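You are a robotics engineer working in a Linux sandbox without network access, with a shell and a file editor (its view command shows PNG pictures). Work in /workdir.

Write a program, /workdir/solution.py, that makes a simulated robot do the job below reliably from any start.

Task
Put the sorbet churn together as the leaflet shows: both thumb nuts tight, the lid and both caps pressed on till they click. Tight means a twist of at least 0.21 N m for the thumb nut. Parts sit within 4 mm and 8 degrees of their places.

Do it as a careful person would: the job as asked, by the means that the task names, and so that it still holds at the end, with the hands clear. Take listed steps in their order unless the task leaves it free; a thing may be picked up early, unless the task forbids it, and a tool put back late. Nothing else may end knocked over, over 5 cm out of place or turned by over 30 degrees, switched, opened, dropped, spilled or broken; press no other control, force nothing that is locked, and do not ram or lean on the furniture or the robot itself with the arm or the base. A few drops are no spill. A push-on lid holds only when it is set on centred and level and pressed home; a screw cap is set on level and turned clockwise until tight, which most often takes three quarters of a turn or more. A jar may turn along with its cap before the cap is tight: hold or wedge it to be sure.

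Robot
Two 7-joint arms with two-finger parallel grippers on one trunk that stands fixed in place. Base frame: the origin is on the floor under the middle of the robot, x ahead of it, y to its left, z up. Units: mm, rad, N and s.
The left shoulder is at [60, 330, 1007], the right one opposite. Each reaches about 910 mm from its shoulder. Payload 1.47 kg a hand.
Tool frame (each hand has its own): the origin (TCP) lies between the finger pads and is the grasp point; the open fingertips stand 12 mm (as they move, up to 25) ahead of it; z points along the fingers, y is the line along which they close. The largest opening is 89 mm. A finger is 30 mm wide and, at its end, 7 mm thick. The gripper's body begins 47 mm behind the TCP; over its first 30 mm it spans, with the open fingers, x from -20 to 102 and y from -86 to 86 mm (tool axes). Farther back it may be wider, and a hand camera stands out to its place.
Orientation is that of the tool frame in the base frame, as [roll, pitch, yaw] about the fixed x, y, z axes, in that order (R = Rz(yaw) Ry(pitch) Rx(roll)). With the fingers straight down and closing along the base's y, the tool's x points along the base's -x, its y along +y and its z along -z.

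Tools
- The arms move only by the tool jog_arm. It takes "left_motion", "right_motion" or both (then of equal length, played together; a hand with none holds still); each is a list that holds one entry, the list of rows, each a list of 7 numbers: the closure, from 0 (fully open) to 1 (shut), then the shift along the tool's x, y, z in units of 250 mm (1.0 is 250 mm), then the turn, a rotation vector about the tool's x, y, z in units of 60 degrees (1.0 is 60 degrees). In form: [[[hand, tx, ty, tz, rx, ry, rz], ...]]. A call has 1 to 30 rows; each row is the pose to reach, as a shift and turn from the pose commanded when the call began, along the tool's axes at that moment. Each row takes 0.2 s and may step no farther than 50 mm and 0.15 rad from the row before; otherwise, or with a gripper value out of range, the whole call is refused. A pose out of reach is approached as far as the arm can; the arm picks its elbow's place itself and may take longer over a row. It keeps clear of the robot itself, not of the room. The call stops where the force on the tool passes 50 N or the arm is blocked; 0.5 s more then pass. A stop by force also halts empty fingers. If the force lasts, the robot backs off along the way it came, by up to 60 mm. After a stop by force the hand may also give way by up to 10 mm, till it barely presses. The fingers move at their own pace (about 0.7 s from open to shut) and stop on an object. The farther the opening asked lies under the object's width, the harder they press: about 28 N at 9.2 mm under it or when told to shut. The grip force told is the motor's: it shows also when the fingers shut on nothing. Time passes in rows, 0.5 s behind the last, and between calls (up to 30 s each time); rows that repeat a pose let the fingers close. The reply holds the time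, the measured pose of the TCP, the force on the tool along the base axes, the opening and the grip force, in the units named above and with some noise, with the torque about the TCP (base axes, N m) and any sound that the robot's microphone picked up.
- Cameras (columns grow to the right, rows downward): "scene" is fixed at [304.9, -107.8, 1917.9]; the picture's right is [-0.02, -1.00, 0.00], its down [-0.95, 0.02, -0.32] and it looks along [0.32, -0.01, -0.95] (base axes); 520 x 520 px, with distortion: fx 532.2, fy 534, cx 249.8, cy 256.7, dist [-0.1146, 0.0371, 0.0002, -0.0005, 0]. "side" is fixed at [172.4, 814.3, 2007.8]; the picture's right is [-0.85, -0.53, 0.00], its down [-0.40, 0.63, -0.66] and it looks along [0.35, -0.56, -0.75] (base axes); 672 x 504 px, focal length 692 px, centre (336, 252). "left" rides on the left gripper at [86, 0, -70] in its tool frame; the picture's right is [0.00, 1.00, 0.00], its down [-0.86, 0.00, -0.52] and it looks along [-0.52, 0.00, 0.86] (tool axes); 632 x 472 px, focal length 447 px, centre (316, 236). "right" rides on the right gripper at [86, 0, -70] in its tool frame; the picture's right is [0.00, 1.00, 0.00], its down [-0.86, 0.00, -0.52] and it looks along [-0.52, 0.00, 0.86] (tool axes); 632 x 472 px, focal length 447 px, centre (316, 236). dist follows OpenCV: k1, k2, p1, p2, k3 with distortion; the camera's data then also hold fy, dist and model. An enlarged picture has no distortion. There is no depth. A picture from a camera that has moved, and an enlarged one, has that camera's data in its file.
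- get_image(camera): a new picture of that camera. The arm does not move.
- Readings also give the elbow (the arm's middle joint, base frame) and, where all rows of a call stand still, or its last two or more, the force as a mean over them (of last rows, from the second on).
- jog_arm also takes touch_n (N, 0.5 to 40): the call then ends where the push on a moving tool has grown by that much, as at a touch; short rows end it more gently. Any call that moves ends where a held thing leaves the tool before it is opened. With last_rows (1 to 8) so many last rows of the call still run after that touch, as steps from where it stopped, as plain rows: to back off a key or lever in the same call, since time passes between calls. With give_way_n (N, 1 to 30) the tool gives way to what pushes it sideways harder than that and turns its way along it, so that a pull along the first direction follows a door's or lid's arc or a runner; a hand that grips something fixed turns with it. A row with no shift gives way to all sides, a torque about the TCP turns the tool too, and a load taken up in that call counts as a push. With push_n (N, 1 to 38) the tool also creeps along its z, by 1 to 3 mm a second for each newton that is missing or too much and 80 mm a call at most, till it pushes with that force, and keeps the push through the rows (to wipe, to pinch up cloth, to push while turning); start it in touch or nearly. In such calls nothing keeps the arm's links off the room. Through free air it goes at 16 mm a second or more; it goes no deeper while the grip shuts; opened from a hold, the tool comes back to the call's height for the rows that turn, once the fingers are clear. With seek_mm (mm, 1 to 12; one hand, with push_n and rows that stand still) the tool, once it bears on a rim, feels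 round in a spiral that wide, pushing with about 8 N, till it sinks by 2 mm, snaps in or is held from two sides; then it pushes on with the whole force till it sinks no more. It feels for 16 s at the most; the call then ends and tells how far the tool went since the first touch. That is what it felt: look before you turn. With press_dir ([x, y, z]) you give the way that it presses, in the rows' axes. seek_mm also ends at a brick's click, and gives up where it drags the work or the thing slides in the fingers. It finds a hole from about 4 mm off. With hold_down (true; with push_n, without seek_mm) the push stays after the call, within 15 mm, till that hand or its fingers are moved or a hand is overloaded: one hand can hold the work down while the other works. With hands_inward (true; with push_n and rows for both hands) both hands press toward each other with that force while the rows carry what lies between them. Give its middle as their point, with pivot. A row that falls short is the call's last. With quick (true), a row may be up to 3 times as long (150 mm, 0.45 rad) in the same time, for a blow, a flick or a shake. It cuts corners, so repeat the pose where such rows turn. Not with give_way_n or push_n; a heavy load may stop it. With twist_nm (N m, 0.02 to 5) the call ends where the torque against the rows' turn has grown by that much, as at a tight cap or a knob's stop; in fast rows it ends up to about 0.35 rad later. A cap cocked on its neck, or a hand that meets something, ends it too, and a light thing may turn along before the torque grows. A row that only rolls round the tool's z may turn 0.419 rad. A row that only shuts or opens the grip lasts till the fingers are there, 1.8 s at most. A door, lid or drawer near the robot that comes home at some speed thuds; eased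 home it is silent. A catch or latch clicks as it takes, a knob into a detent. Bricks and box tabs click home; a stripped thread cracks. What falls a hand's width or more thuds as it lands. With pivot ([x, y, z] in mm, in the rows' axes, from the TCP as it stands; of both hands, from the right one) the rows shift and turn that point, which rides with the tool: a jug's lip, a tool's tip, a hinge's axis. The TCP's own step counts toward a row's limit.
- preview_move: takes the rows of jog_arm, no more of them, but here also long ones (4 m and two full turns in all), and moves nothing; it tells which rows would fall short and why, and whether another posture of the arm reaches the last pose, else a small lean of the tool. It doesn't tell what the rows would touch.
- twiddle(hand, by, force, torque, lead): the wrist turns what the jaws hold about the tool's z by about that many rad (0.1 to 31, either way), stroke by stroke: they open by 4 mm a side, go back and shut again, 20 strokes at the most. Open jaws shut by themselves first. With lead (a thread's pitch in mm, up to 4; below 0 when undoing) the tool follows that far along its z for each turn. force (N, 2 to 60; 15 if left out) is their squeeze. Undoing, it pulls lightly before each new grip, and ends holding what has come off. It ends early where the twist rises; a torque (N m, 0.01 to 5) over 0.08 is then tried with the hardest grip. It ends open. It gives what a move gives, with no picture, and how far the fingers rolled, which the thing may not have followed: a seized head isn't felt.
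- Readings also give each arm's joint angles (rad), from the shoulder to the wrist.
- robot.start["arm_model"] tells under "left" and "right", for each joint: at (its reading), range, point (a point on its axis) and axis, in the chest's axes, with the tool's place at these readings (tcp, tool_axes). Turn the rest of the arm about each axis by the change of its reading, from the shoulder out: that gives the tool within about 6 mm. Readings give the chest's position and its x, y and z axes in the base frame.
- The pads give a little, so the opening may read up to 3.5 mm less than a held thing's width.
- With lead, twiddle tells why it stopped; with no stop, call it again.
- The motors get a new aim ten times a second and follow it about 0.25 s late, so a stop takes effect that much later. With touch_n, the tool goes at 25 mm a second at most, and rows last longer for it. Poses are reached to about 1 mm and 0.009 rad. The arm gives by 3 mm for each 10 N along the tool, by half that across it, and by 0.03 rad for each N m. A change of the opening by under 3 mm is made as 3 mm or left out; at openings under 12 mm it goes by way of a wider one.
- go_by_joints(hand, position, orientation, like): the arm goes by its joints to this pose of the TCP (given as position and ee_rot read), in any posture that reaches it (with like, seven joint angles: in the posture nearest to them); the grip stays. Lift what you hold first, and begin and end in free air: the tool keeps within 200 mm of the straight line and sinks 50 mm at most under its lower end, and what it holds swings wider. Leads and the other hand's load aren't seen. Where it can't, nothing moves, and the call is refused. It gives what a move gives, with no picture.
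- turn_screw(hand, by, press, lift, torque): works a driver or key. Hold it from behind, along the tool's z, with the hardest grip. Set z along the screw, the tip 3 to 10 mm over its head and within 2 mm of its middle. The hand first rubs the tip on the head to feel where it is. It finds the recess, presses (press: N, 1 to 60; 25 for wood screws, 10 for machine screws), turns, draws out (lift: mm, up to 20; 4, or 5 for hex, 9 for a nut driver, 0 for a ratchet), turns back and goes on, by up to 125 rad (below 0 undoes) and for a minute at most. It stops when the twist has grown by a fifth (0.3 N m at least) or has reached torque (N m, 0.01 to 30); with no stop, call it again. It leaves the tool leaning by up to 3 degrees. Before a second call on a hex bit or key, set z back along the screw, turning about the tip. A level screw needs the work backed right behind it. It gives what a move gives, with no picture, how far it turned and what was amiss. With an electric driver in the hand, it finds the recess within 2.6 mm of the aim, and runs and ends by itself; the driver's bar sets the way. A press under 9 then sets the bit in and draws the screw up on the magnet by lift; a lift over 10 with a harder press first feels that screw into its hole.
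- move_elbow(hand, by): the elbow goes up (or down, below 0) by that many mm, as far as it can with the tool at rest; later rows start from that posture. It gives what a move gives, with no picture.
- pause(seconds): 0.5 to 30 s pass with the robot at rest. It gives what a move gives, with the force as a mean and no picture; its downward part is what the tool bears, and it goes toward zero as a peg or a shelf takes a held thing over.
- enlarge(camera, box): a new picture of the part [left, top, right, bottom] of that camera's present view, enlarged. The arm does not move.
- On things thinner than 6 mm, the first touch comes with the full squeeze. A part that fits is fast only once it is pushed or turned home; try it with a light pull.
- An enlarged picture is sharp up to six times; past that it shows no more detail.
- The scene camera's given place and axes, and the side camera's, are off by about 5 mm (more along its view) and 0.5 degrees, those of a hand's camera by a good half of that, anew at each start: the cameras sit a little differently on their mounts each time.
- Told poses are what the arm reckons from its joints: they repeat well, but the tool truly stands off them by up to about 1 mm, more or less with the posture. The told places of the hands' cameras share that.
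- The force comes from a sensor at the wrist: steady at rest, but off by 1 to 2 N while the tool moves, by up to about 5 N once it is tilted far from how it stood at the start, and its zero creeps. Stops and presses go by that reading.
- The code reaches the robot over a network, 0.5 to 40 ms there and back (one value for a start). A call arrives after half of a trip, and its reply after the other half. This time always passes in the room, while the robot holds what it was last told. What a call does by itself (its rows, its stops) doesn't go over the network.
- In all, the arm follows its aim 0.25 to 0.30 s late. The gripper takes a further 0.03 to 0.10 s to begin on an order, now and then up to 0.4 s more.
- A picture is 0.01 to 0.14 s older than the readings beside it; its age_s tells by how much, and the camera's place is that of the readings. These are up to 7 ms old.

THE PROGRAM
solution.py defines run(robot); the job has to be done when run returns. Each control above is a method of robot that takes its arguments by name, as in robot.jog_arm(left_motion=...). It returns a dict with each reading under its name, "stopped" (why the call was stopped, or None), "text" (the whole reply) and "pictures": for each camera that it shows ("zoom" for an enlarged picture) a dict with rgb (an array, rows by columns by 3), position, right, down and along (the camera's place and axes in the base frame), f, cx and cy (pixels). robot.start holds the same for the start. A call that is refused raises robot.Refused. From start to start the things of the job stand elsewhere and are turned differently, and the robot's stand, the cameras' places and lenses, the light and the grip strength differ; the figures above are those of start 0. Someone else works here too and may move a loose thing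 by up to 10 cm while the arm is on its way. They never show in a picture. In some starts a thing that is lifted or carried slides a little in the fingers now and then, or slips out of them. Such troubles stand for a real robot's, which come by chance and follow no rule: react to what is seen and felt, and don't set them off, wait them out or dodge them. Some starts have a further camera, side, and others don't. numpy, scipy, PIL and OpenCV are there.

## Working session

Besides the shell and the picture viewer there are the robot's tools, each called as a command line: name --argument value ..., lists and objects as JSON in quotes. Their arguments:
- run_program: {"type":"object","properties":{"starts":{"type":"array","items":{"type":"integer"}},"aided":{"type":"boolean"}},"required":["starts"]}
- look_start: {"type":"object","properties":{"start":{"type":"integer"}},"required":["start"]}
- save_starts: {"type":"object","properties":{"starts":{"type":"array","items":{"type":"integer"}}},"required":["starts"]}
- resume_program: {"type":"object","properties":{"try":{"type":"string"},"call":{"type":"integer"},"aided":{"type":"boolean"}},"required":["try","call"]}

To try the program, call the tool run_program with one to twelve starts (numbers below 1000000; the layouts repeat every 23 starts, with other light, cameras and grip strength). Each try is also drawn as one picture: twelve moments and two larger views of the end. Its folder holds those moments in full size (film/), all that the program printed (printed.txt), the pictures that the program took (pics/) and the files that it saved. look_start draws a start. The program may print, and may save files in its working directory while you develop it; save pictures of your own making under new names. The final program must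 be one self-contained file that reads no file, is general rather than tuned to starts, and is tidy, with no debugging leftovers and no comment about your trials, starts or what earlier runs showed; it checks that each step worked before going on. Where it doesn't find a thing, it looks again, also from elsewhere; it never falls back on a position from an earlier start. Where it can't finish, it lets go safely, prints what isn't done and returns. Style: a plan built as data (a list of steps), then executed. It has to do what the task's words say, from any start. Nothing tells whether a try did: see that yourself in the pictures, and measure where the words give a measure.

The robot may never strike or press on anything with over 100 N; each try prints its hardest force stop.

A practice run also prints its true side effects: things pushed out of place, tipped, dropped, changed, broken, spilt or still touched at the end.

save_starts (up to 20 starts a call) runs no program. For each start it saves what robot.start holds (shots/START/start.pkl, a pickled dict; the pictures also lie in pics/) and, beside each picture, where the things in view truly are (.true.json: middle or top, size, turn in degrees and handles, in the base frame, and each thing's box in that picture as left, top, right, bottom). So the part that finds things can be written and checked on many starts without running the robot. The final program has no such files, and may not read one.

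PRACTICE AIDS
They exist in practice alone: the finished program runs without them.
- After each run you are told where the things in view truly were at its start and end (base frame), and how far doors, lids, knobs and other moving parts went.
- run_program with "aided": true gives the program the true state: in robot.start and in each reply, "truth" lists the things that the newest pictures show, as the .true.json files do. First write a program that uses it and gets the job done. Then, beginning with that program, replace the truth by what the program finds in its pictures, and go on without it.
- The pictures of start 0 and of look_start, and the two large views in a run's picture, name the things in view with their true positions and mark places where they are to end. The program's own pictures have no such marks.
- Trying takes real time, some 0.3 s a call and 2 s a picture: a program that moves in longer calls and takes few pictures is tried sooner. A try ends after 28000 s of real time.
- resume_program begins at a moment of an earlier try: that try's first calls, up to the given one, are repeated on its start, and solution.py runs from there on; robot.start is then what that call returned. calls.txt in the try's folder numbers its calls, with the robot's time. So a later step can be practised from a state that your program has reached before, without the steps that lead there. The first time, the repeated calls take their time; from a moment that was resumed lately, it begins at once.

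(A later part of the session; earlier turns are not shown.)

```bash
cd /workdir/dev; ls; wc -l p*.py hooks.py; cat build.sh; cat p1_geometry.py p2_parts.py
```

```text
M.pkl
base0.py
base1.py
build.sh
d1.py
d2.py
d3.py
d4.py
d5.py
dims.py
e1.py
e10.py
e11.py
e2.py
e3.py
e4.py
e5.py
e6.py
e7.py
e8.py
e9.py
hooks.py
load.py
o1.py
o2.py
o3.py
o4.py
o5.py
p1_geometry.py
p2_parts.py
p3_view.py
p4_hand.py
p5_bench.py
p6_plan.py
p7_job.py
x1.py
  255 p1_geometry.py
  218 p2_parts.py
  256 p3_view.py
  225 p4_hand.py
  173 p5_bench.py
  161 p6_plan.py
  534 p7_job.py
   87 hooks.py
 1909 total
#!/bin/bash
# build.sh [hook files...]: the source parts, then any dev files
cd /workdir/dev; cat p[0-9]_*.py "$@" > ../solution.py; python3 -m py_compile ../solution.py && wc -l ../solution.py
"""Puts the sorbet churn together as its leaflet shows.

The parts are found by fitting their outlines to the pictures. Each one is
looked at again before it is gripped, in the grip, and once it is in place.
Units: mm, N and degrees; a pose is a 4 x 4 matrix in the base frame.
"""
import itertools
import math
from dataclasses import dataclass, field
from functools import cached_property, lru_cache

import cv2
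import numpy as np
from scipy.spatial.transform import Rotation

UP = np.array([0.0, 0.0, 1.0])


# ---------------------------------------------------------------- geometry

def vec(*values):
    return np.array(values, float)


def unit(v):
    return v / np.maximum(np.linalg.norm(v, axis=-1, keepdims=True), 1e-9)


def wrap(angle, period=360.0):
    return (angle + period / 2) % period - period / 2


def toward(angle):
    return vec(math.cos(math.radians(angle)), math.sin(math.radians(angle)), 0)


def bearing(v):
    return math.degrees(math.atan2(v[1], v[0]))


def spin(rotvec):
    return cv2.Rodrigues(np.radians(np.asarray(rotvec, float)))[0]


def turn_of(rotation):
    return Rotation.from_matrix(rotation).as_rotvec(degrees=True)


def frame(position=(0, 0, 0), rotation=None):
    pose = np.eye(4)
    pose[:3, 3] = position
    if rotation is not None:
        pose[:3, :3] = rotation
    return pose


def upright(x, y, z, yaw=0.0):
    return frame((x, y, z), spin((0, 0, yaw)))


def shifted(pose, shift):
    return frame(pose[:3, 3] + shift, pose[:3, :3])


def nudged(pose, six):
    """The pose shifted and turned about its own origin, along the base's axes."""
    return frame(pose[:3, 3] + six[:3], spin(six[3:]) @ pose[:3, :3])


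def gap_to(goal, pose):
    """The shift and turn that nudge the pose to the goal."""
    return np.concatenate([goal[:3, 3] - pose[:3, 3], turn_of(goal[:3, :3] @ pose[:3, :3].T)])


def inverse(pose):
    return frame(-pose[:3, :3].T @ pose[:3, 3], pose[:3, :3].T)


def apply(pose, points):
    return np.asarray(points, float) @ pose[:3, :3].T + pose[:3, 3]


def yaw_of(pose):
    return bearing(pose[:3, 0])


def lean_of(pose):
    return math.degrees(math.acos(np.clip(pose[2, 2], -1, 1)))


def apart(a, b):
    """The level distance between two poses."""
    return math.hypot(a[0, 3] - b[0, 3], a[1, 3] - b[1, 3])


@dataclass
class Solid:
    """A box, or a cylinder along its z, by its half sizes round a pose."""
    pose: np.ndarray
    half: np.ndarray
    round: bool = False
    bore: float = 0.0

    def placed(self, pose):
        return Solid(pose @ self.pose, self.half, self.round, self.bore)

    def distance(self, points):
        local = np.abs((points - self.pose[:3, 3]) @ self.pose[:3, :3])
        if self.round:
            radius = np.hypot(local[..., 0], local[..., 1])
            wall = np.maximum(radius - self.half[0], self.bore - radius if self.bore else -np.inf)
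            out = np.stack([wall, local[..., 2] - self.half[2]], -1)
        else:
            out = local - self.half
        return np.linalg.norm(np.maximum(out, 0), axis=-1) + np.minimum(out.max(-1), 0)

    def skin(self, spacing):
        """Points all over its outside."""
        axes = [np.linspace(-half, half, math.ceil(2 * half / spacing) + 1) for half in self.half]
        points = np.stack(np.meshgrid(*axes), -1).reshape(-1, 3)
        points = points[(np.abs(points) > self.half - 1e-6).any(1)]
        if self.round:
            points[:, :2] = unit(points[:, :2]) * np.abs(points[:, :2]).max(1, keepdims=True)
        return apply(self.pose, points)

    def hides(self, points, eye, grow=-0.25):
        """Which of the points lie behind this solid, seen from the eye."""
        start = (eye - self.pose[:3, 3]) @ self.pose[:3, :3]
        ray = (points - eye) @ self.pose[:3, :3]
        ray[np.abs(ray) < 1e-9] = 1e-9
        half = self.half + grow
        low, high = (-half - start) / ray, (half - start) / ray
        enter, leave = np.minimum(low, high), np.maximum(low, high)
        if self.round:
            a = (ray[:, :2] ** 2).sum(1)
            b = ray[:, :2] @ start[:2]
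            root = np.sqrt(np.maximum(b * b - a * (start[:2] @ start[:2] - half[0] ** 2), 0))
            enter[:, :2], leave[:, :2] = ((-b - root) / a)[:, None], ((-b + root) / a)[:, None]
        enter, leave = np.maximum(enter.max(1), 0), np.minimum(leave.min(1), 1)
        hidden = enter < leave
        if self.bore:
            ends = [np.linalg.norm(start[:2] + t[:, None] * ray[:, :2], axis=1) for t in (enter, leave)]
            hidden &= np.maximum(*ends) > self.bore - grow
        return hidden


def block(x, y, z, yaw=0.0):
    """A box by its spans, turned about the origin."""
    spans = np.sort(np.array([x, y, z], float), axis=1)
    return Solid(upright(0, 0, 0, yaw) @ frame(spans.mean(1)), (spans[:, 1] - spans[:, 0]) / 2)


def drum(radius, low, high, x=0.0):
    return Solid(frame((x, 0, (low + high) / 2)), vec(radius, radius, (high - low) / 2), True)


class Shape:
    """A thing's edges as points with tangents, and the solids that make it up.

    A rounded edge is kept as its centre line and radius, so that its outline
    can be worked out for any view.
    """

    def __init__(self, spacing):
        self.spacing = spacing
        self.edges = np.zeros((0, 11))
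        self.solids = []

    def _add(self, points, tangents, radius=0.0, outward=(0, 0, 0), least=-1.0):
        rows = np.zeros((len(points), 11))
        rows[:, :3], rows[:, 3:6], rows[:, 6:9], rows[:, 10] = points, tangents, outward, least
        for signed in {radius, -radius}:
            rows[:, 9] = signed
            self.edges = np.vstack([self.edges, rows])

    def line(self, a, b, radius=0.0, outward=None, count=None):
        a, b = vec(*a), vec(*b)
        count = count or max(3, round(np.linalg.norm(b - a) / self.spacing))
        points = a + np.outer((np.arange(count) + 0.5) / count, b - a)
        if outward is None:
            self._add(points, unit(b - a), radius)
        else:
            self._add(points, unit(b - a), radius, unit(vec(*outward)), 0.69)

    def circle(self, radius, z, x=0.0, arc=(0, 360), fillet=0.0):
        sweep = math.radians(arc[1] - arc[0])
        count = max(round(sweep * 3.9), round(radius * sweep / self.spacing))
        angle = math.radians(arc[0]) + sweep * (np.arange(count) + 0.5) / count
        radial = np.column_stack([np.cos(angle), np.sin(angle), 0 * angle])
        centres = vec(x, 0, z - fillet) + (radius - fillet) * radial
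        self._add(centres, np.cross(UP, radial), fillet, unit(radial + UP), 0.69 if fillet else -1.0)

    def rectangle(self, x, y, z, yaw=0.0, inset=0.8):
        corners = apply(upright(0, 0, z, yaw), [(x[0], y[0], 0), (x[1], y[0], 0),
                                                (x[1], y[1], 0), (x[0], y[1], 0)])
        for a, b in zip(corners, np.roll(corners, 1, axis=0)):
            self.line(a + inset * unit(b - a), b - inset * unit(b - a))

    def cylinder(self, radius, low, high, x=0.0, top=True, foot=False):
        self.solids.append(drum(radius, low, high, x))
        self.line((x, 0, low + 1), (x, 0, high - 1.5), radius)
        if top:
            self.circle(radius, high, x)
        if foot:
            self.circle(radius, low, x)

    def outline(self, pose, eye):
        """Edge points and tangents in the base frame, and which of them can show."""
        rotation = pose[:3, :3].T
        centres, tangents = apply(pose, self.edges[:, :3]), self.edges[:, 3:6] @ rotation
        radius = self.edges[:, 9:10]
        across = np.cross(tangents, centres - eye)
        side = unit(across)
        lean = np.clip(radius / (np.linalg.norm(across, axis=1, keepdims=True) + 1e-6), -1, 1)
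        side = side * np.sqrt(1 - lean ** 2) + lean * np.cross(tangents, side)
        facing = (side * np.sign(radius) * (self.edges[:, 6:9] @ rotation)).sum(1)
        return centres + radius * side, tangents, facing >= self.edges[:, 10]

    @cached_property
    def skin(self):
        return np.vstack([solid.skin(2.5 * self.spacing) for solid in self.solids])

    @cached_property
    def bounds(self):
        return self.skin.min(0), self.skin.max(0)

    def distance(self, pose, points, enough):
        """How far the nearest of the points is from the shape at that pose, up to `enough`."""
        local = apply(inverse(pose), points)
        local = local[((local > self.bounds[0] - enough) & (local < self.bounds[1] + enough)).all(1)]
        return min([enough] + [solid.distance(local).min() for solid in self.solids if len(local)])

    def placed(self, pose):
        return [solid.placed(pose) for solid in self.solids]

    def moved(self, pose):
        shape = Shape(self.spacing)
        shape.solids, shape.edges = self.placed(pose), self.edges.copy()
        for i in (0, 3, 6):
            shape.edges[:, i:i + 3] = self.edges[:, i:i + 3] @ pose[:3, :3].T
        shape.edges[:, :3] += pose[:3, 3]
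        return shape



def cheapest(options, further_cost):
    """The best of the (cost, option) pairs once the slow `further_cost` is added, with its whole cost."""
    best, least = None, math.inf
    for cost, option in sorted(options, key=lambda pair: pair[0]):
        if cost >= least:
            break
        cost += further_cost(option)
        if cost < least:
            best, least = option, cost
    return best, least

# ------------------------------------------------------------------- parts
# Every part's origin is the middle of its foot; the crank's is under its hub.

POST = 88.0          # from the tub's axis to a post's
SLOT = 55.3          # from the tub's axis to the middle of a slot
CRANK_THROW = 52.0
TRAY_FLOOR = 4.0
TABLE = 740.0
LEAFLET_LEAN = frame((0, 0, 2), spin((0, -60, 0)))


def tub_shape():
    shape = Shape(3.0)
    shape.cylinder(75, 0, 84)
    shape.solids[0].bore = 41.1
    shape.circle(41.1, 84)
    for yaw in (45, 135, 225, 315):
        shape.rectangle((SLOT - 7.9, SLOT + 7.9), (-23, 23), 84, yaw)
    for x in (POST, -POST):
        shape.cylinder(10.9, 5, 131.5, x)
        shape.cylinder(4, 131.5, 156, x, top=False)
        shape.circle(3.1, 156, x)
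    return shape


def canister_shape():
    shape = Shape(2.5)
    shape.cylinder(40, 0, 100, foot=True)
    shape.circle(37, 100)
    return shape


def pack_shape():
    shape = Shape(2.5)
    fillet = 3.6
    a, b, top = 22 - fillet, 7 - fillet, 92 - fillet
    shape.solids.append(block((-21, 21), (-6, 6), (1, 91)))
    for i in (1, -1):
        for z, up in ((top, 1), (fillet, -1)):
            shape.line((-a, i * b, z), (a, i * b, z), fillet, (0, i, up))
            shape.line((i * a, -b, z), (i * a, b, z), fillet, (i, 0, up), count=6)
        for j in (1, -1):
            shape.line((i * a, j * b, fillet), (i * a, j * b, top), fillet, (i, j, 0))
    return shape


def paddle_shape():
    shape = Shape(2.0)
    shape.circle(35.5, 3)
    shape.circle(29.2, 3)
    shape.solids += [Solid(frame((0, 0, 1.5)), vec(35.5, 35.5, 1.5), True, 29.2),
                     block((-35, 35), (-2, 2), (71, 78)), block((-35, 35), (-2, 2), (36, 43)),
                     block((-4.5, 4.5), (-4.5, 4.5), (128.5, 143))]
    shape.cylinder(6.25, 0, 128.5)
    shape.rectangle((-34.8, 34.8), (-2, 2), 78)
    shape.rectangle((-4.5, 4.5), (-4.5, 4.5), 143)
    for i in (1, -1):
        shape.solids.append(block((i * 28, i * 34.8), (-2, 2), (0, 78)))
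        for j in (1, -1):
            shape.line((i * 34.8, j * 2, 3), (i * 34.8, j * 2, 78))
            shape.line((i * 4.5, j * 4.5, 129), (i * 4.5, j * 4.5, 143))
    shape.cylinder(3, 143, 153, top=False)
    shape.circle(2.1, 153)
    return shape


def lid_shape():
    shape = Shape(2.0)
    shape.cylinder(43, 6.5, 9.5)
    shape.cylinder(14, 9.5, 22)
    shape.circle(7, 22)
    shape.solids.append(drum(36.5, 0, 6.5))
    return shape


def bar_shape():
    shape = Shape(3.0)
    shape.solids += [block((-POST, POST), (-15, 15), (0, 12)), drum(15, 0, 12, POST), drum(15, 0, 12, -POST)]
    for side in (1, -1):
        for z in (0, 12):
            shape.line((-POST, 15 * side, z), (POST, 15 * side, z))
            shape.circle(15, z, POST * side, (-90 * side, 180 - 90 * side))
        shape.circle(4.7, 12, POST * side)
    shape.circle(7, 12)
    return shape


def nut_shape():
    shape = Shape(1.5)
    shape.cylinder(13.8, 3, 15, foot=True)
    shape.circle(4.35, 15)
    shape.solids.append(drum(9, 0, 3))
    return shape


def crank_shape():
    shape = Shape(1.5)
    shape.cylinder(13, 0, 15)
    shape.circle(13, 0, arc=(90, 270))
    shape.rectangle((-4.9, 4.9), (-4.9, 4.9), 15)
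    shape.solids += [block((0, 26), (-11.5, 11.5), (0, 9.5)), block((26, CRANK_THROW), (-10, 10), (0, 9.5)),
                     drum(10, 0, 9.5, CRANK_THROW)]
    for z in (0, 9.5):
        shape.circle(10, z, CRANK_THROW, (-90, 90))
        for side in (1, -1):
            shape.line((9, 12.45 * side, z), (CRANK_THROW, 10 * side, z))
    shape.cylinder(4.9, 9.5, 56, CRANK_THROW, top=False)
    shape.circle(3.9, 56, CRANK_THROW)
    return shape


def grip_shape():
    shape = Shape(1.5)
    shape.cylinder(11, 0, 36, foot=True)
    shape.circle(5.35, 36)
    return shape


def cap_shape(radius):
    shape = Shape(1.2)
    shape.solids += [drum(radius, 0, 11.5), drum(radius - 3, 11.5, 14.7)]
    shape.line((0, 0, 1), (0, 0, 11), radius)
    shape.circle(radius, 15, fillet=3.8)
    shape.circle(radius, 0)
    return shape


def tray_shape():
    shape = Shape(7.0)
    shape.rectangle((-149, 149), (-119, 119), 11, inset=14)
    for side in (1, -1):
        shape.solids += [block((side * 143, side * 150), (-120, 120), (0, 11)),
                         block((-150, 150), (side * 113, side * 120), (0, 11))]
    return shape


def rack_shape():
    shape = Shape(3.0)
    shape.solids.append(block((-33, 33), (-28, 28), (0, 22)))
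    return shape


def leaflet_shape():
    shape = Shape(12.0)
    shape.rectangle((0, 297), (-210, 210), 0)
    shape.solids.append(block((0, 297), (-210, 210), (-4, 0)))
    return shape.moved(LEAFLET_LEAN)


@dataclass
class Grip:
    """Where the jaws take a part: round the upright line through `at`, closing along one
    of `lines` (yaws in the part; any if None), the fingertips at one of the heights `tips`."""
    width: float
    top: float
    tips: tuple
    at: tuple = (0, 0)
    lines: tuple = None
    rolls: tuple = (0,)
    cost: float = 0.0


@dataclass(eq=False)
class Kind:
    name: str
    shape: Shape
    colour: str          # a key of View.shows, to be seen at the spots
    spots: list
    period: float        # the turn after which it looks the same; 0 if it is round
    grips: list = ()
    count: int = 1
    step: float = 3.0    # of the grid on which it is sought
    facing: float = 180  # how far it may be turned from the base's x

    @property
    def top(self):
        return self.shape.bounds[1][2]

    @property
    def play(self):
        """How far it may shift and turn once it is fitted."""
        tilt = min(1.5, math.degrees(1.2 / self.top))
        return 1.0, 1.0, 0.3, tilt, tilt, 4.0

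    def alike(self, pose):
        """All poses in which it looks and fits as in this one."""
        return [pose @ upright(0, 0, 0, yaw) for yaw in np.arange(0, 360, self.period or 15)]


def ring_of(radius, z, count=6):
    return [toward(360 * i / count) * radius + z * UP for i in range(count)]


TUB = Kind("tub", tub_shape(), "yellow", ring_of(69, 84, 8), 180, step=5.0,
           grips=[Grip(35, 84, (56,), tuple(58 * toward(yaw)[:2]), (yaw,))
                  for yaw in range(0, 360, 15) if abs(wrap(yaw, 180)) > 40])
CANISTER = Kind("canister", canister_shape(), "grey", ring_of(25, 100), 0, [Grip(80, 100, (80,))], step=4.0)
PACK = Kind("freezer pack", pack_shape(), "blue", [(x, 0, 92) for x in (-15, 0, 15)], 180,
            [Grip(44, 92, (76, 80), lines=(0,))], count=4)
PADDLE = Kind("paddle", paddle_shape(), "pale", ring_of(32.3, 3) + [(0, 0, 153)], 180, [Grip(12.5, 128, (106,))])
LID = Kind("lid", lid_shape(), "teal", ring_of(32, 9.5), 0, [Grip(28, 22, (11,))], step=4.0)
BAR = Kind("cross bar", bar_shape(), "red", [(x, 0, 12) for x in (-70, -45, -20, 20, 45, 70)], 180,
           [Grip(30, 12, (1.5,), (x, 0), (90,), (0, 3.5, -3.5, 7, -7), abs(x) / 6) for x in (0, 30, -30, 55, -55)])
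NUT = Kind("thumb nut", nut_shape(), "black", ring_of(9.5, 15), 0, [Grip(27.5, 15, (2.5, 5, 8.5))], count=2)
CRANK = Kind("crank", crank_shape(), "black", ring_of(9.5, 15) + [(x, 0, 9.5) for x in (22, 30, 38)], 360,
             [Grip(26, 15, (1.5, 5, 8.5), lines=(90,)), Grip(75, 9.5, (1.5,), (24.5, 0), (0,), cost=40),
              Grip(10, 55, (22,), (CRANK_THROW, 0), cost=60)])
HUB_CAP = Kind("red hub cap", cap_shape(13), "red", ring_of(7, 15), 0, [Grip(26, 12, (1.5, 4))])
HANDLE = Kind("wooden grip", grip_shape(), "brown", ring_of(8.2, 36), 0, [Grip(22, 36, (16,))])
GRIP_CAP = Kind("green grip cap", cap_shape(10.5), "green", ring_of(5.5, 15), 0, [Grip(21, 12, (1.5, 4))])
TRAY = Kind("tray", tray_shape(), "any", [(0, 0, TRAY_FLOOR)], 180, count=2, step=7.0)
LEAFLET = Kind("leaflet", leaflet_shape(), "pale",
               apply(LEAFLET_LEAN, [(x, y, 0) for x in (15, 90, 170) for y in (-190, -70, 70, 190)]), 360,
               step=10.0, facing=40)
RACK = Kind("rack", rack_shape(), "pale", [], 180)
PARTS = (TUB, LID, BAR, PACK, CANISTER, PADDLE, CRANK, NUT, HUB_CAP, HANDLE, GRIP_CAP)
```

```bash
cd /workdir/dev; cat p3_view.py p4_hand.py
```

```text
# ---------------------------------------------------------------- pictures

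HUES = {"yellow": (32, 62, 0.5), "red": (-20, 15, 0.42), "green": (80, 150, 0.36), "teal": (155, 197, 0.33),
        "blue": (190, 235, 0.3), "brown": (14, 44, 0.36)}      # from, to, least saturation


class View:
    """A picture with its camera, and the solids that are known to be in its way."""

    def __init__(self, picture, blockers=()):
        axes = np.column_stack([picture["right"], picture["down"], picture["along"]])
        self.pose = frame(picture["position"], Rotation.from_matrix(axes).as_matrix())
        self.focal = vec(picture["f"], picture.get("fy", picture["f"]))
        self.centre = vec(picture["cx"], picture["cy"]) - 0.5
        self.dist = picture.get("dist")
        self.blockers = list(blockers)
        self.rgb = cv2.GaussianBlur(np.asarray(picture["rgb"], np.float32) / 255, (0, 0), 0.8)
        self.size = vec(self.rgb.shape[1], self.rgb.shape[0])
        root = np.sqrt(self.rgb + 0.02)
        self.tones = np.dstack([root.mean(2), 1.1 * (root[..., 0] - root[..., 1]),
                                0.8 * (root[..., 2] - root[..., :2].mean(2))]) * 100
        grain = np.median(np.linalg.norm(self.tones[:, 2:] - self.tones[:, :-2], axis=2)) / 2
        self.faint = max(0.45, 1.6 * float(grain))
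        self.maps = {}

    @property
    def eye(self):
        return self.pose[:3, 3]

    def project(self, points, pose=None):
        pose = self.pose if pose is None else pose
        local = (points - pose[:3, 3]) @ pose[:3, :3]
        flat = local[..., :2] / np.maximum(local[..., 2:], 1.0)
        if self.dist is not None:
            k1, k2, p1, p2, k3 = self.dist
            x, y = flat[..., 0], flat[..., 1]
            r2 = np.minimum(x * x + y * y, 1.0)
            gain = 1 + r2 * (k1 + r2 * (k2 + r2 * k3))
            flat = np.stack([x * gain + 2 * p1 * x * y + p2 * (r2 + 2 * x * x),
                             y * gain + p1 * (r2 + 2 * y * y) + 2 * p2 * x * y], -1)
        return self.centre + self.focal * flat

    def scale(self, point):
        """Pixels to the millimetre at that point."""
        return self.focal[0] / max((point - self.eye) @ self.pose[:3, 2], 1.0)

    def inside(self, pixels, margin=2):
        return ((pixels > margin) & (pixels < self.size - 1 - margin)).all(-1)

    def sample(self, image, pixels):
        pixels = pixels.astype(np.float32)
        return cv2.remap(image, pixels[..., 0], pixels[..., 1], cv2.INTER_LINEAR,
                         borderMode=cv2.BORDER_REPLICATE)

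    def shows(self, colour, points):
        """Whether the picture has that colour at each of the points."""
        if colour not in self.maps:
            hue, saturation, value = cv2.split(cv2.cvtColor(self.rgb, cv2.COLOR_RGB2HSV))
            usual = np.percentile(value, 65)
            if colour in HUES:
                low, high, least = HUES[colour]
                mask = ((hue - low) % 360 < high - low) & (saturation > least) & (value > 0.08)
            else:
                mask = {"black": (value < 0.62 * usual) & ((saturation < 0.4) | (value < 0.12)),
                        "pale": (value > 0.7 * usual) & (saturation < 0.45),
                        "grey": (saturation < 0.45) | (value < 0.15), "any": value >= 0}[colour]
            self.maps[colour] = mask
        pixels = self.project(points)
        column, row = np.moveaxis(np.clip(pixels + 0.5, 0, self.size - 1).astype(int), -1, 0)
        return self.maps[colour][row, column] & self.inside(pixels)

    def edge_map(self, slack):
        """For eight directions, how clear an edge lies within `slack` pixels of each pixel."""
        if slack not in self.maps:
            dx, dy = (cv2.Sobel(self.tones, cv2.CV_32F, *order, scale=1 / 8) for order in ((1, 0), (0, 1)))
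            cos, sin = (dx * dx - dy * dy).sum(2), 2 * (dx * dy).sum(2)
            power = np.hypot(cos, sin) + 1e-9
            clarity = np.clip((np.sqrt(power) - self.faint) / (3 * self.faint), 0, 1)
            disc = cv2.getStructuringElement(cv2.MORPH_ELLIPSE, (2 * slack + 1, 2 * slack + 1))
            layers = []
            for angle in np.arange(8) * math.pi / 4:
                along = np.clip((cos * math.cos(angle) + sin * math.sin(angle)) / power, 0, 1)
                layer = cv2.dilate((clarity * along ** 2).astype(np.float32), disc)
                layers.append(cv2.blur(layer, (slack | 1, slack | 1)))
            self.maps[slack] = np.stack(layers)
        return self.maps[slack]

    def hidden(self, points, solids, grow):
        """Which of the points lie behind one of the solids."""
        hidden = np.zeros(len(points), bool)
        rays = unit(points - self.eye)
        for solid in solids:
            middle = solid.pose[:3, 3] - self.eye
            near = (rays @ middle) ** 2 > middle @ middle - solid.half @ solid.half - 4
            if near.any():
                hidden[near] |= solid.hides(points[near], self.eye, grow)
        return hidden

    def clear(self, points, others=()):
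        """Which of the points are in the picture with no other thing in front of them."""
        return (self.inside(self.project(points)) & ~self.hidden(points, others, 0.3)
                & ~self.hidden(points, self.blockers, 0.8))

    def facing(self, shape, pose):
        """The shape's edge points and tangents, and which of them it turns to the camera."""
        points, tangents, valid = shape.outline(pose, self.eye)
        end_on = np.linalg.norm(np.cross(tangents, unit(points - self.eye)), axis=1) < 0.3
        return points, tangents, valid & ~end_on & ~self.hidden(points, shape.placed(pose), -0.25)

    def exposure(self, shape, pose, others=()):
        """The share of the shape's outline that is in view."""
        points, _, valid = self.facing(shape, pose)
        return self.clear(points[valid], others).sum() / max(valid.sum(), 1)

    def trace(self, shape, pose, others=()):
        """The edge points that show: their numbers, pixels and normals."""
        points, tangents, valid = self.facing(shape, pose)
        index = np.flatnonzero(valid & self.clear(points, others))
        pixels = self.project(points[index])
        along = self.project(points[index] + 0.5 * tangents[index]) - pixels
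        return index, pixels, unit(along)[:, ::-1] * (1, -1)

    def edges_near(self, pixels, normals, reach):
        """For each pixel, the offset along its normal to the likeliest edge, and its strength."""
        steps = np.arange(-math.ceil(reach) - 2, math.ceil(reach) + 2.1, 0.5)
        line = pixels[:, None] + steps[None, :, None] * normals[:, None]
        aside = 1.5 * normals[:, None, ::-1] * (1, -1)
        profile = sum(self.sample(self.tones, line + k * aside) for k in (-1, 0, 1)) / 3
        slope, steps = np.linalg.norm(profile[:, 4:] - profile[:, :-4], axis=2) / 2, steps[2:-2]
        before, here, after, steps = slope[:, :-2], slope[:, 1:-1], slope[:, 2:], steps[1:-1]
        peak = (here >= before) & (here > after) & (here > self.faint)
        merit = peak * np.sqrt(here) * np.exp(-0.5 * (steps / (0.7 * reach)) ** 2)
        pick = np.arange(len(pixels)), merit.argmax(1)
        bend = np.minimum(before[pick] - 2 * here[pick] + after[pick], -1e-6)
        offset = steps[pick[1]] + 0.25 * np.clip((before[pick] - after[pick]) / bend, -2, 2)
        return offset, here[pick] * peak[pick]


@dataclass
class Sight:
    """A shape that should show in a view. `place` gives its pose for the unknowns,
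    `camera` the camera's where that is unknown too."""
    view: View
    shape: Shape
    place: object
    others: list = field(default_factory=list)
    camera: object = None

    def pixels(self, x, index):
        camera = self.view.pose if self.camera is None else self.camera(x)
        points = self.shape.outline(self.place(x), camera[:3, 3])[0]
        return self.view.project(points[index], camera)


def adjust(sights, spread, reaches):
    """Finds the unknowns, each 0 +- spread, that lay the shapes' edges on the pictures' edges.

    `reaches` are the distances (mm) over which edges are sought, round by round.
    """
    spread = np.asarray(spread, float)
    x = np.zeros(len(spread))
    for reach_mm in reaches:
        matches = []
        for sight in sights:
            view, pose = sight.view, sight.place(x)
            if sight.camera is not None:
                view.pose = sight.camera(x)
            index, pixels, normals = view.trace(sight.shape, pose, sight.others)
            if len(index) < 4:
                continue
            reach = float(np.clip(reach_mm * view.scale(pose[:3, 3]), 1.5, 40))
            offset, strength = view.edges_near(pixels, normals, reach)
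            slopes = np.column_stack([((sight.pixels(x + 0.02 * e, index) - pixels) * normals).sum(1)
                                      for e in np.eye(len(x))]) / 0.02
            trust = np.minimum(strength / (4 * view.faint), 1.0) * min(1.0, 50 / len(index))
            matches.append((slopes, offset, trust, np.full(len(index), reach)))
        if not matches:
            break
        slopes, offset, trust, reach = (np.concatenate(column) for column in zip(*matches))
        step = np.zeros(len(x))
        for share in (1.0, 0.5, 0.3, 0.2, 0.15):
            miss = (offset - slopes @ step) / np.maximum(share * reach, 0.6)
            weighted = slopes.T * trust / (1 + miss ** 2) ** 2
            step = np.linalg.solve(weighted @ slopes + np.diag(spread ** -2.0),
                                   weighted @ offset - x / spread ** 2)
        x = x + step
    return x


def agreement(view, shape, pose, others=()):
    """The share of the shape's visible edge points that lie on an edge of the picture."""
    index, pixels, normals = view.trace(shape, pose, others)
    if len(index) < 12:
        return 0.0
    slack = max(1.0, 0.35 * view.scale(pose[:3, 3]))
    offset, strength = view.edges_near(pixels, normals, 2 * slack)
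    return float(np.mean((np.abs(offset) < slack) * np.minimum(strength / (2 * view.faint), 1)))


def likely_poses(view, kind, centres):
    """Upright poses at the centres, the likeliest first and no two at one place."""
    slack = max(1, round(0.6 * kind.step * view.scale(centres.mean(0) + kind.top * UP / 2)))
    layers, found = view.edge_map(slack), []
    for turn in all_turns(kind):
        kept = centres[view.shows(kind.colour, centres[:, None] + apply(turn, kind.spots)).mean(1) > 0.45]
        cells = np.floor(kept[:, :2] / (0.2 * (view.eye[2] - centres[0, 2]))) @ (1, 1000)
        for cell in np.unique(cells):
            group = kept[cells == cell]
            middle = group.mean(0)
            points, tangents, valid = view.facing(kind.shape, shifted(turn, middle))
            points, tangents = points[valid], tangents[valid]
            along = view.project(points + tangents) - view.project(points)
            layer = np.round(np.arctan2(-along[:, 0], along[:, 1]) * 8 / math.pi).astype(int) % 8
            for count, keep in ((25, 120), (120, 12)):
                some = slice(None, None, len(points) // count + 1)
                pixels = view.project((group - middle)[:, None] + points[some])
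                column, row = np.moveaxis(np.clip(pixels + 0.5, 0, view.size - 1).astype(int), -1, 0)
                score = np.where(view.inside(pixels), layers[layer[some], row, column], 0.3).mean(1)
                best = np.argsort(-score)[:keep]
                group, score = group[best], score[best]
            found += [(merit, shifted(turn, centre)) for merit, centre in zip(score, group)]
    poses = []
    for _, pose in sorted(found, key=lambda entry: -entry[0]):
        if all(apart(pose, other) > 2.5 * kind.step or np.abs(pose - other)[:3, :3].max() > 0.5 for other in poses):
            poses.append(pose)
            yield pose


def refine(view, kind, pose, others, spread, reach):
    """The pose near this one that fits the picture best, and how well it does (0 to 1)."""
    reaches = np.geomspace(reach, 0.8, 5)
    pose = nudged(pose, adjust([Sight(view, kind.shape, lambda x: nudged(pose, x), others)], spread, reaches))
    return pose, likeness(view, kind, pose, others)


def likeness(view, kind, pose, others):
    spots = apply(pose, kind.spots)
    lifted = spots + 0.5 * pose[:3, 2]
    shown = view.clear(lifted, others) & ~view.hidden(lifted, kind.shape.placed(pose), -0.25)
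    coloured = view.shows(kind.colour, spots[shown]).mean() if shown.any() else 1.0
    return agreement(view, kind.shape, pose, others) * min(1.0, 0.2 + coloured)


def grid(x, y, z, step):
    xs, ys = np.meshgrid(np.arange(x[0], x[1] + 0.01, step), np.arange(y[0], y[1] + 0.01, step))
    return np.column_stack([xs.ravel(), ys.ravel(), np.full(xs.size, float(z))])


def all_turns(kind):
    if not kind.period:
        return [frame()]
    arm = np.linalg.norm(kind.shape.edges[:, :2], axis=1).mean()
    count = math.ceil(kind.period / min(math.degrees(1.4 * kind.step / arm), 20))
    return [upright(0, 0, 0, yaw) for yaw in np.arange(count) * kind.period / count if abs(wrap(yaw)) <= kind.facing]



# ------------------------------------------------------------------- hands

OPEN = 89.0
LENS = frame((86, 0, -70), np.column_stack([(0, 1, 0), (-0.8551, 0, -0.5185), (-0.5185, 0, 0.8551)]))
UPPER_ARM, FOREARM = 298.0, 351.0
REST_JOINTS = [-0.06, -0.67, -0.07, 2.29, -0.05, 1.51, -0.12]
PLUMB = 31.0         # the lean at which a hand's camera looks straight down


class Trouble(Exception):
    """Something did not go as planned."""


def tool_pose(position, heading, lean=0.0, roll=0.0):
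    """The tool pointing down, its camera toward `heading` and its wrist leaning away from there."""
    return frame(position, spin((0, 0, heading)) @ spin((0, -lean, 0)) @ spin((180 + roll, 0, 0)))


def camera_on(point, distance, heading, lean):
    """The tool's pose at which its camera looks at the point."""
    camera = tool_pose((0, 0, 0), heading, lean) @ LENS
    return tool_pose(point - distance * camera[:3, 2] - camera[:3, 3], heading, lean)


def fingertip(width):
    """How far the fingertips stand ahead of the TCP."""
    return math.sqrt(55 ** 2 - (width / 2 - 9.035) ** 2) - 30.04


def gripper_solids(width):
    """The fingers from their tips back, then the body, the camera and the wrist."""
    tip, inner = fingertip(width), width / 2
    links = [(16, inner + 7, (tip - 42, tip)), (13, inner + 15, (tip - 42, tip - 14)),
             (16, inner + 30, (-50, tip - 37)), (18, 54 + 0.36 * width, (-77, tip - 58))]
    return ([block((-x, x), (side * inner, side * outer), z) for x, outer, z in links for side in (1, -1)]
            + [block((-38, 38), (-52, 52), (-110, -47)), block((20, 104), (-18, 18), (-110, -47)),
               drum(48, -300, -110)])


@lru_cache(maxsize=None)
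def gripper_skin(width):
    spacings = (4.5, 4.5, 7, 7, 10, 10, 12, 12, 13, 13, 25)
    return np.vstack([solid.skin(spacing) for solid, spacing in zip(gripper_solids(width), spacings)])


class Hand:
    """One arm with its gripper and camera."""

    def __init__(self, robot, name):
        self.robot, self.name = robot, name
        self.side = 1 if name == "left" else -1
        self.shoulder = vec(60, 330 * self.side, 1007)
        self.opening = OPEN              # as asked for
        self.load = None                 # the thing in the jaws
        self.held = None                 # its pose in the tool's frame
        self.load_width = 0.0
        self.heard = ""
        self.lens = None                 # the camera's pose in the tool's frame
        self.read(robot.start)
        self.reset()
        self.resting = False

    def read(self, reply):
        position, angles, self.force, self.torque, self.joints, self.elbow = (
            vec(*reply[f"{self.name}_{key}"])
            for key in ("position", "ee_rot", "ft_force", "ft_torque", "joint angles", "elbow"))
        self.width = reply[f"{self.name}_width"]
        self.pose = frame(position, Rotation.from_euler("xyz", angles).as_matrix())
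        self.heard += "".join(line for line in reply["text"].splitlines() if line.startswith("heard"))

    def call(self, control, **arguments):
        try:
            reply = getattr(self.robot, control)(**arguments)
        except self.robot.Refused as refusal:
            raise Trouble(f"{control} was refused: {refusal}") from refusal
        self.read(reply)
        return reply

    def reset(self):
        """Takes the measured pose for the commanded one."""
        self.aim, self.trim = self.pose, np.zeros(6)

    def skin(self):
        """Points on the gripper and its load, in the tool's frame."""
        points = gripper_skin(round(self.width))
        return points if self.load is None else np.vstack([points, apply(self.held, self.load.kind.shape.skin)])

    def look(self):
        self.call("pause", seconds=0.5)
        view = View(self.robot.get_image(camera=self.name)["pictures"][self.name],
                    [solid.placed(self.pose) for solid in gripper_solids(self.width)[:6]])
        if self.lens is None:
            self.lens = inverse(self.pose) @ view.pose
        view.pose = self.pose @ self.lens
        return view

    # What the arm can do

    def azimuth(self, pose):
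        return bearing(pose[:3, 3] - self.shoulder)

    def wrist_turn(self, pose):
        return wrap(yaw_of(pose) - self.azimuth(pose))

    def wrist(self, pose):
        """From the shoulder to the wrist."""
        flange = pose[:3, 3] - 247 * pose[:3, 2] - self.shoulder
        return flange - 76 * unit(flange - (flange @ pose[:3, 2]) * pose[:3, 2])

    def margin(self, pose):
        """How far the arm is from being stretched at that pose."""
        return UPPER_ARM + FOREARM - np.linalg.norm(self.wrist(pose))

    def bend(self, pose):
        """The angle of the wrist with the elbow up; near 0 the wrist flips over."""
        wrist = self.wrist(pose)
        length = np.linalg.norm(wrist)
        corner = math.acos(min(1.0, (length ** 2 + FOREARM ** 2 - UPPER_ARM ** 2) / (2 * length * FOREARM)))
        outward = pose[:3, 2] @ unit(wrist * (1, 1, 0))
        return 77 - math.degrees(corner - math.asin(wrist[2] / length) + math.atan2(outward, -pose[2, 2]))

    def strain(self, pose):
        """A cost for awkward poses; endless for those out of reach."""
        margin, turn, bend = self.margin(pose), abs(self.wrist_turn(pose)), self.bend(pose)
        if margin < 5 or turn > 140 or bend < 17:
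            return math.inf
        return max(0.0, 45 - margin) ** 2 / 50 + turn / 40 + max(0.0, turn - 100) / 2 + max(0.0, 27 - bend)

    def within_reach(self, pose):
        while self.margin(pose) < 4:
            pose = shifted(pose, -3 * unit(self.wrist(pose)) * (1, 1, 0.1))
        return pose

    def between(self, start, goal, pace):
        """The poses on the straight way, `pace` mm apart; the wrist does not pass its stop."""
        ends = []
        for pose in (start, goal):
            roll, pitch, _ = Rotation.from_matrix(pose[:3, :3]).as_euler("xyz", degrees=True)
            ends.append(vec(*pose[:3, 3], self.azimuth(pose) + self.wrist_turn(pose), -pitch, wrap(roll - 180)))
        way = ends[1] - ends[0]
        if abs(wrap(way[3])) < 30:
            way[3] = wrap(way[3])
        count = max(1, math.ceil(np.linalg.norm(way[:3]) / pace), math.ceil(np.linalg.norm(way[3:]) / 5))
        return [tool_pose(point[:3], *point[3:]) for point in ends[0] + np.outer(np.arange(1, count + 1) / count, way)]

    # Moving

    def jog(self, poses, **options):
        self.resting = False
        steps = [inverse(self.aim) @ pose for pose in poses]
        rows = [vec(1 - self.opening / OPEN, *step[:3, 3] / 250, *turn_of(step[:3, :3]) / 60).tolist()
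                for step in steps]
        return self.call("jog_arm", **{f"{self.name}_motion": [rows]}, **options)

    def follow(self, poses, **options):
        """Moves through the poses; tells whether it got to their end with no touch."""
        for first in range(0, len(poses), 30):
            part = poses[first:first + 30]
            stopped = self.jog(part, **options)["stopped"]
            if not stopped:
                self.aim = part[-1]
            elif "as was asked" in stopped:
                along = unit(part[-1][:3, 3] - self.aim[:3, 3])
                self.aim = shifted(part[-1], along * (along @ (self.pose - part[-1])[:3, 3]))
                return False
            else:
                self.reset()
                raise Trouble(stopped)
        return True

    def go(self, goal, pace=40.0, **options):
        return self.follow(self.between(self.aim, nudged(goal, self.trim), pace), **options)

    def shift(self, by, pace=40.0, **options):
        return self.follow(self.between(self.aim, shifted(self.aim, by), pace), **options)

    def descend(self, goal, heights, touch=6.0):
        """Comes down on the goal by way of the heights over it, trimming the arm's error at each."""
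        for height in heights:
            wanted = shifted(goal, height * UP)
            pace = float(np.clip(np.linalg.norm((wanted - self.pose)[:3, 3]) / 6, 2, 5))
            if not self.go(wanted, pace, touch_n=touch):
                return False
            self.trim += 0.5 * gap_to(wanted, self.pose)
        return True

    def press(self, newtons, rows=6, **options):
        down = self.pose[:3, :3].T @ -UP
        reply = self.jog([self.aim] * rows, push_n=newtons, press_dir=down.tolist(), **options)
        self.reset()
        return reply

    def relieve(self, idle):
        """Backs off until the tool bears about the force `idle` again."""
        for _ in range(4):
            excess = self.force - idle
            if excess[2] < 2:
                break
            self.shift(excess * (0.1, 0.1, 0.3), 4)

    def set_jaws(self, opening):
        self.opening = float(np.clip(opening, 0, OPEN))
        self.jog([self.aim])

    def unwind(self):
        """Turns the wrist back from near its stop."""
        self.reset()
        turn = -self.side * math.degrees(self.joints[6])
        if abs(turn) > 90:
            self.follow([nudged(self.aim, vec(0, 0, 0, 0, 0, part))
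                         for part in np.linspace(0, turn * 0.7, 28)[1:]])

    def raise_elbow(self):
        aside = (self.elbow - self.shoulder) @ np.cross(UP, unit(self.wrist(self.pose) * (1, 1, 0)))
        if abs(aside) > 60:
            self.call("move_elbow", hand=self.name, by=200)

    def rest(self):
        """Goes by the joints to a plain posture beside the trunk."""
        self.call("go_by_joints", hand=self.name, position=[340.0, 380.0 * self.side, 1080.0],
                  orientation=[math.pi, 0.0, 0.0], like=REST_JOINTS)
        self.reset()
        self.resting = True
```

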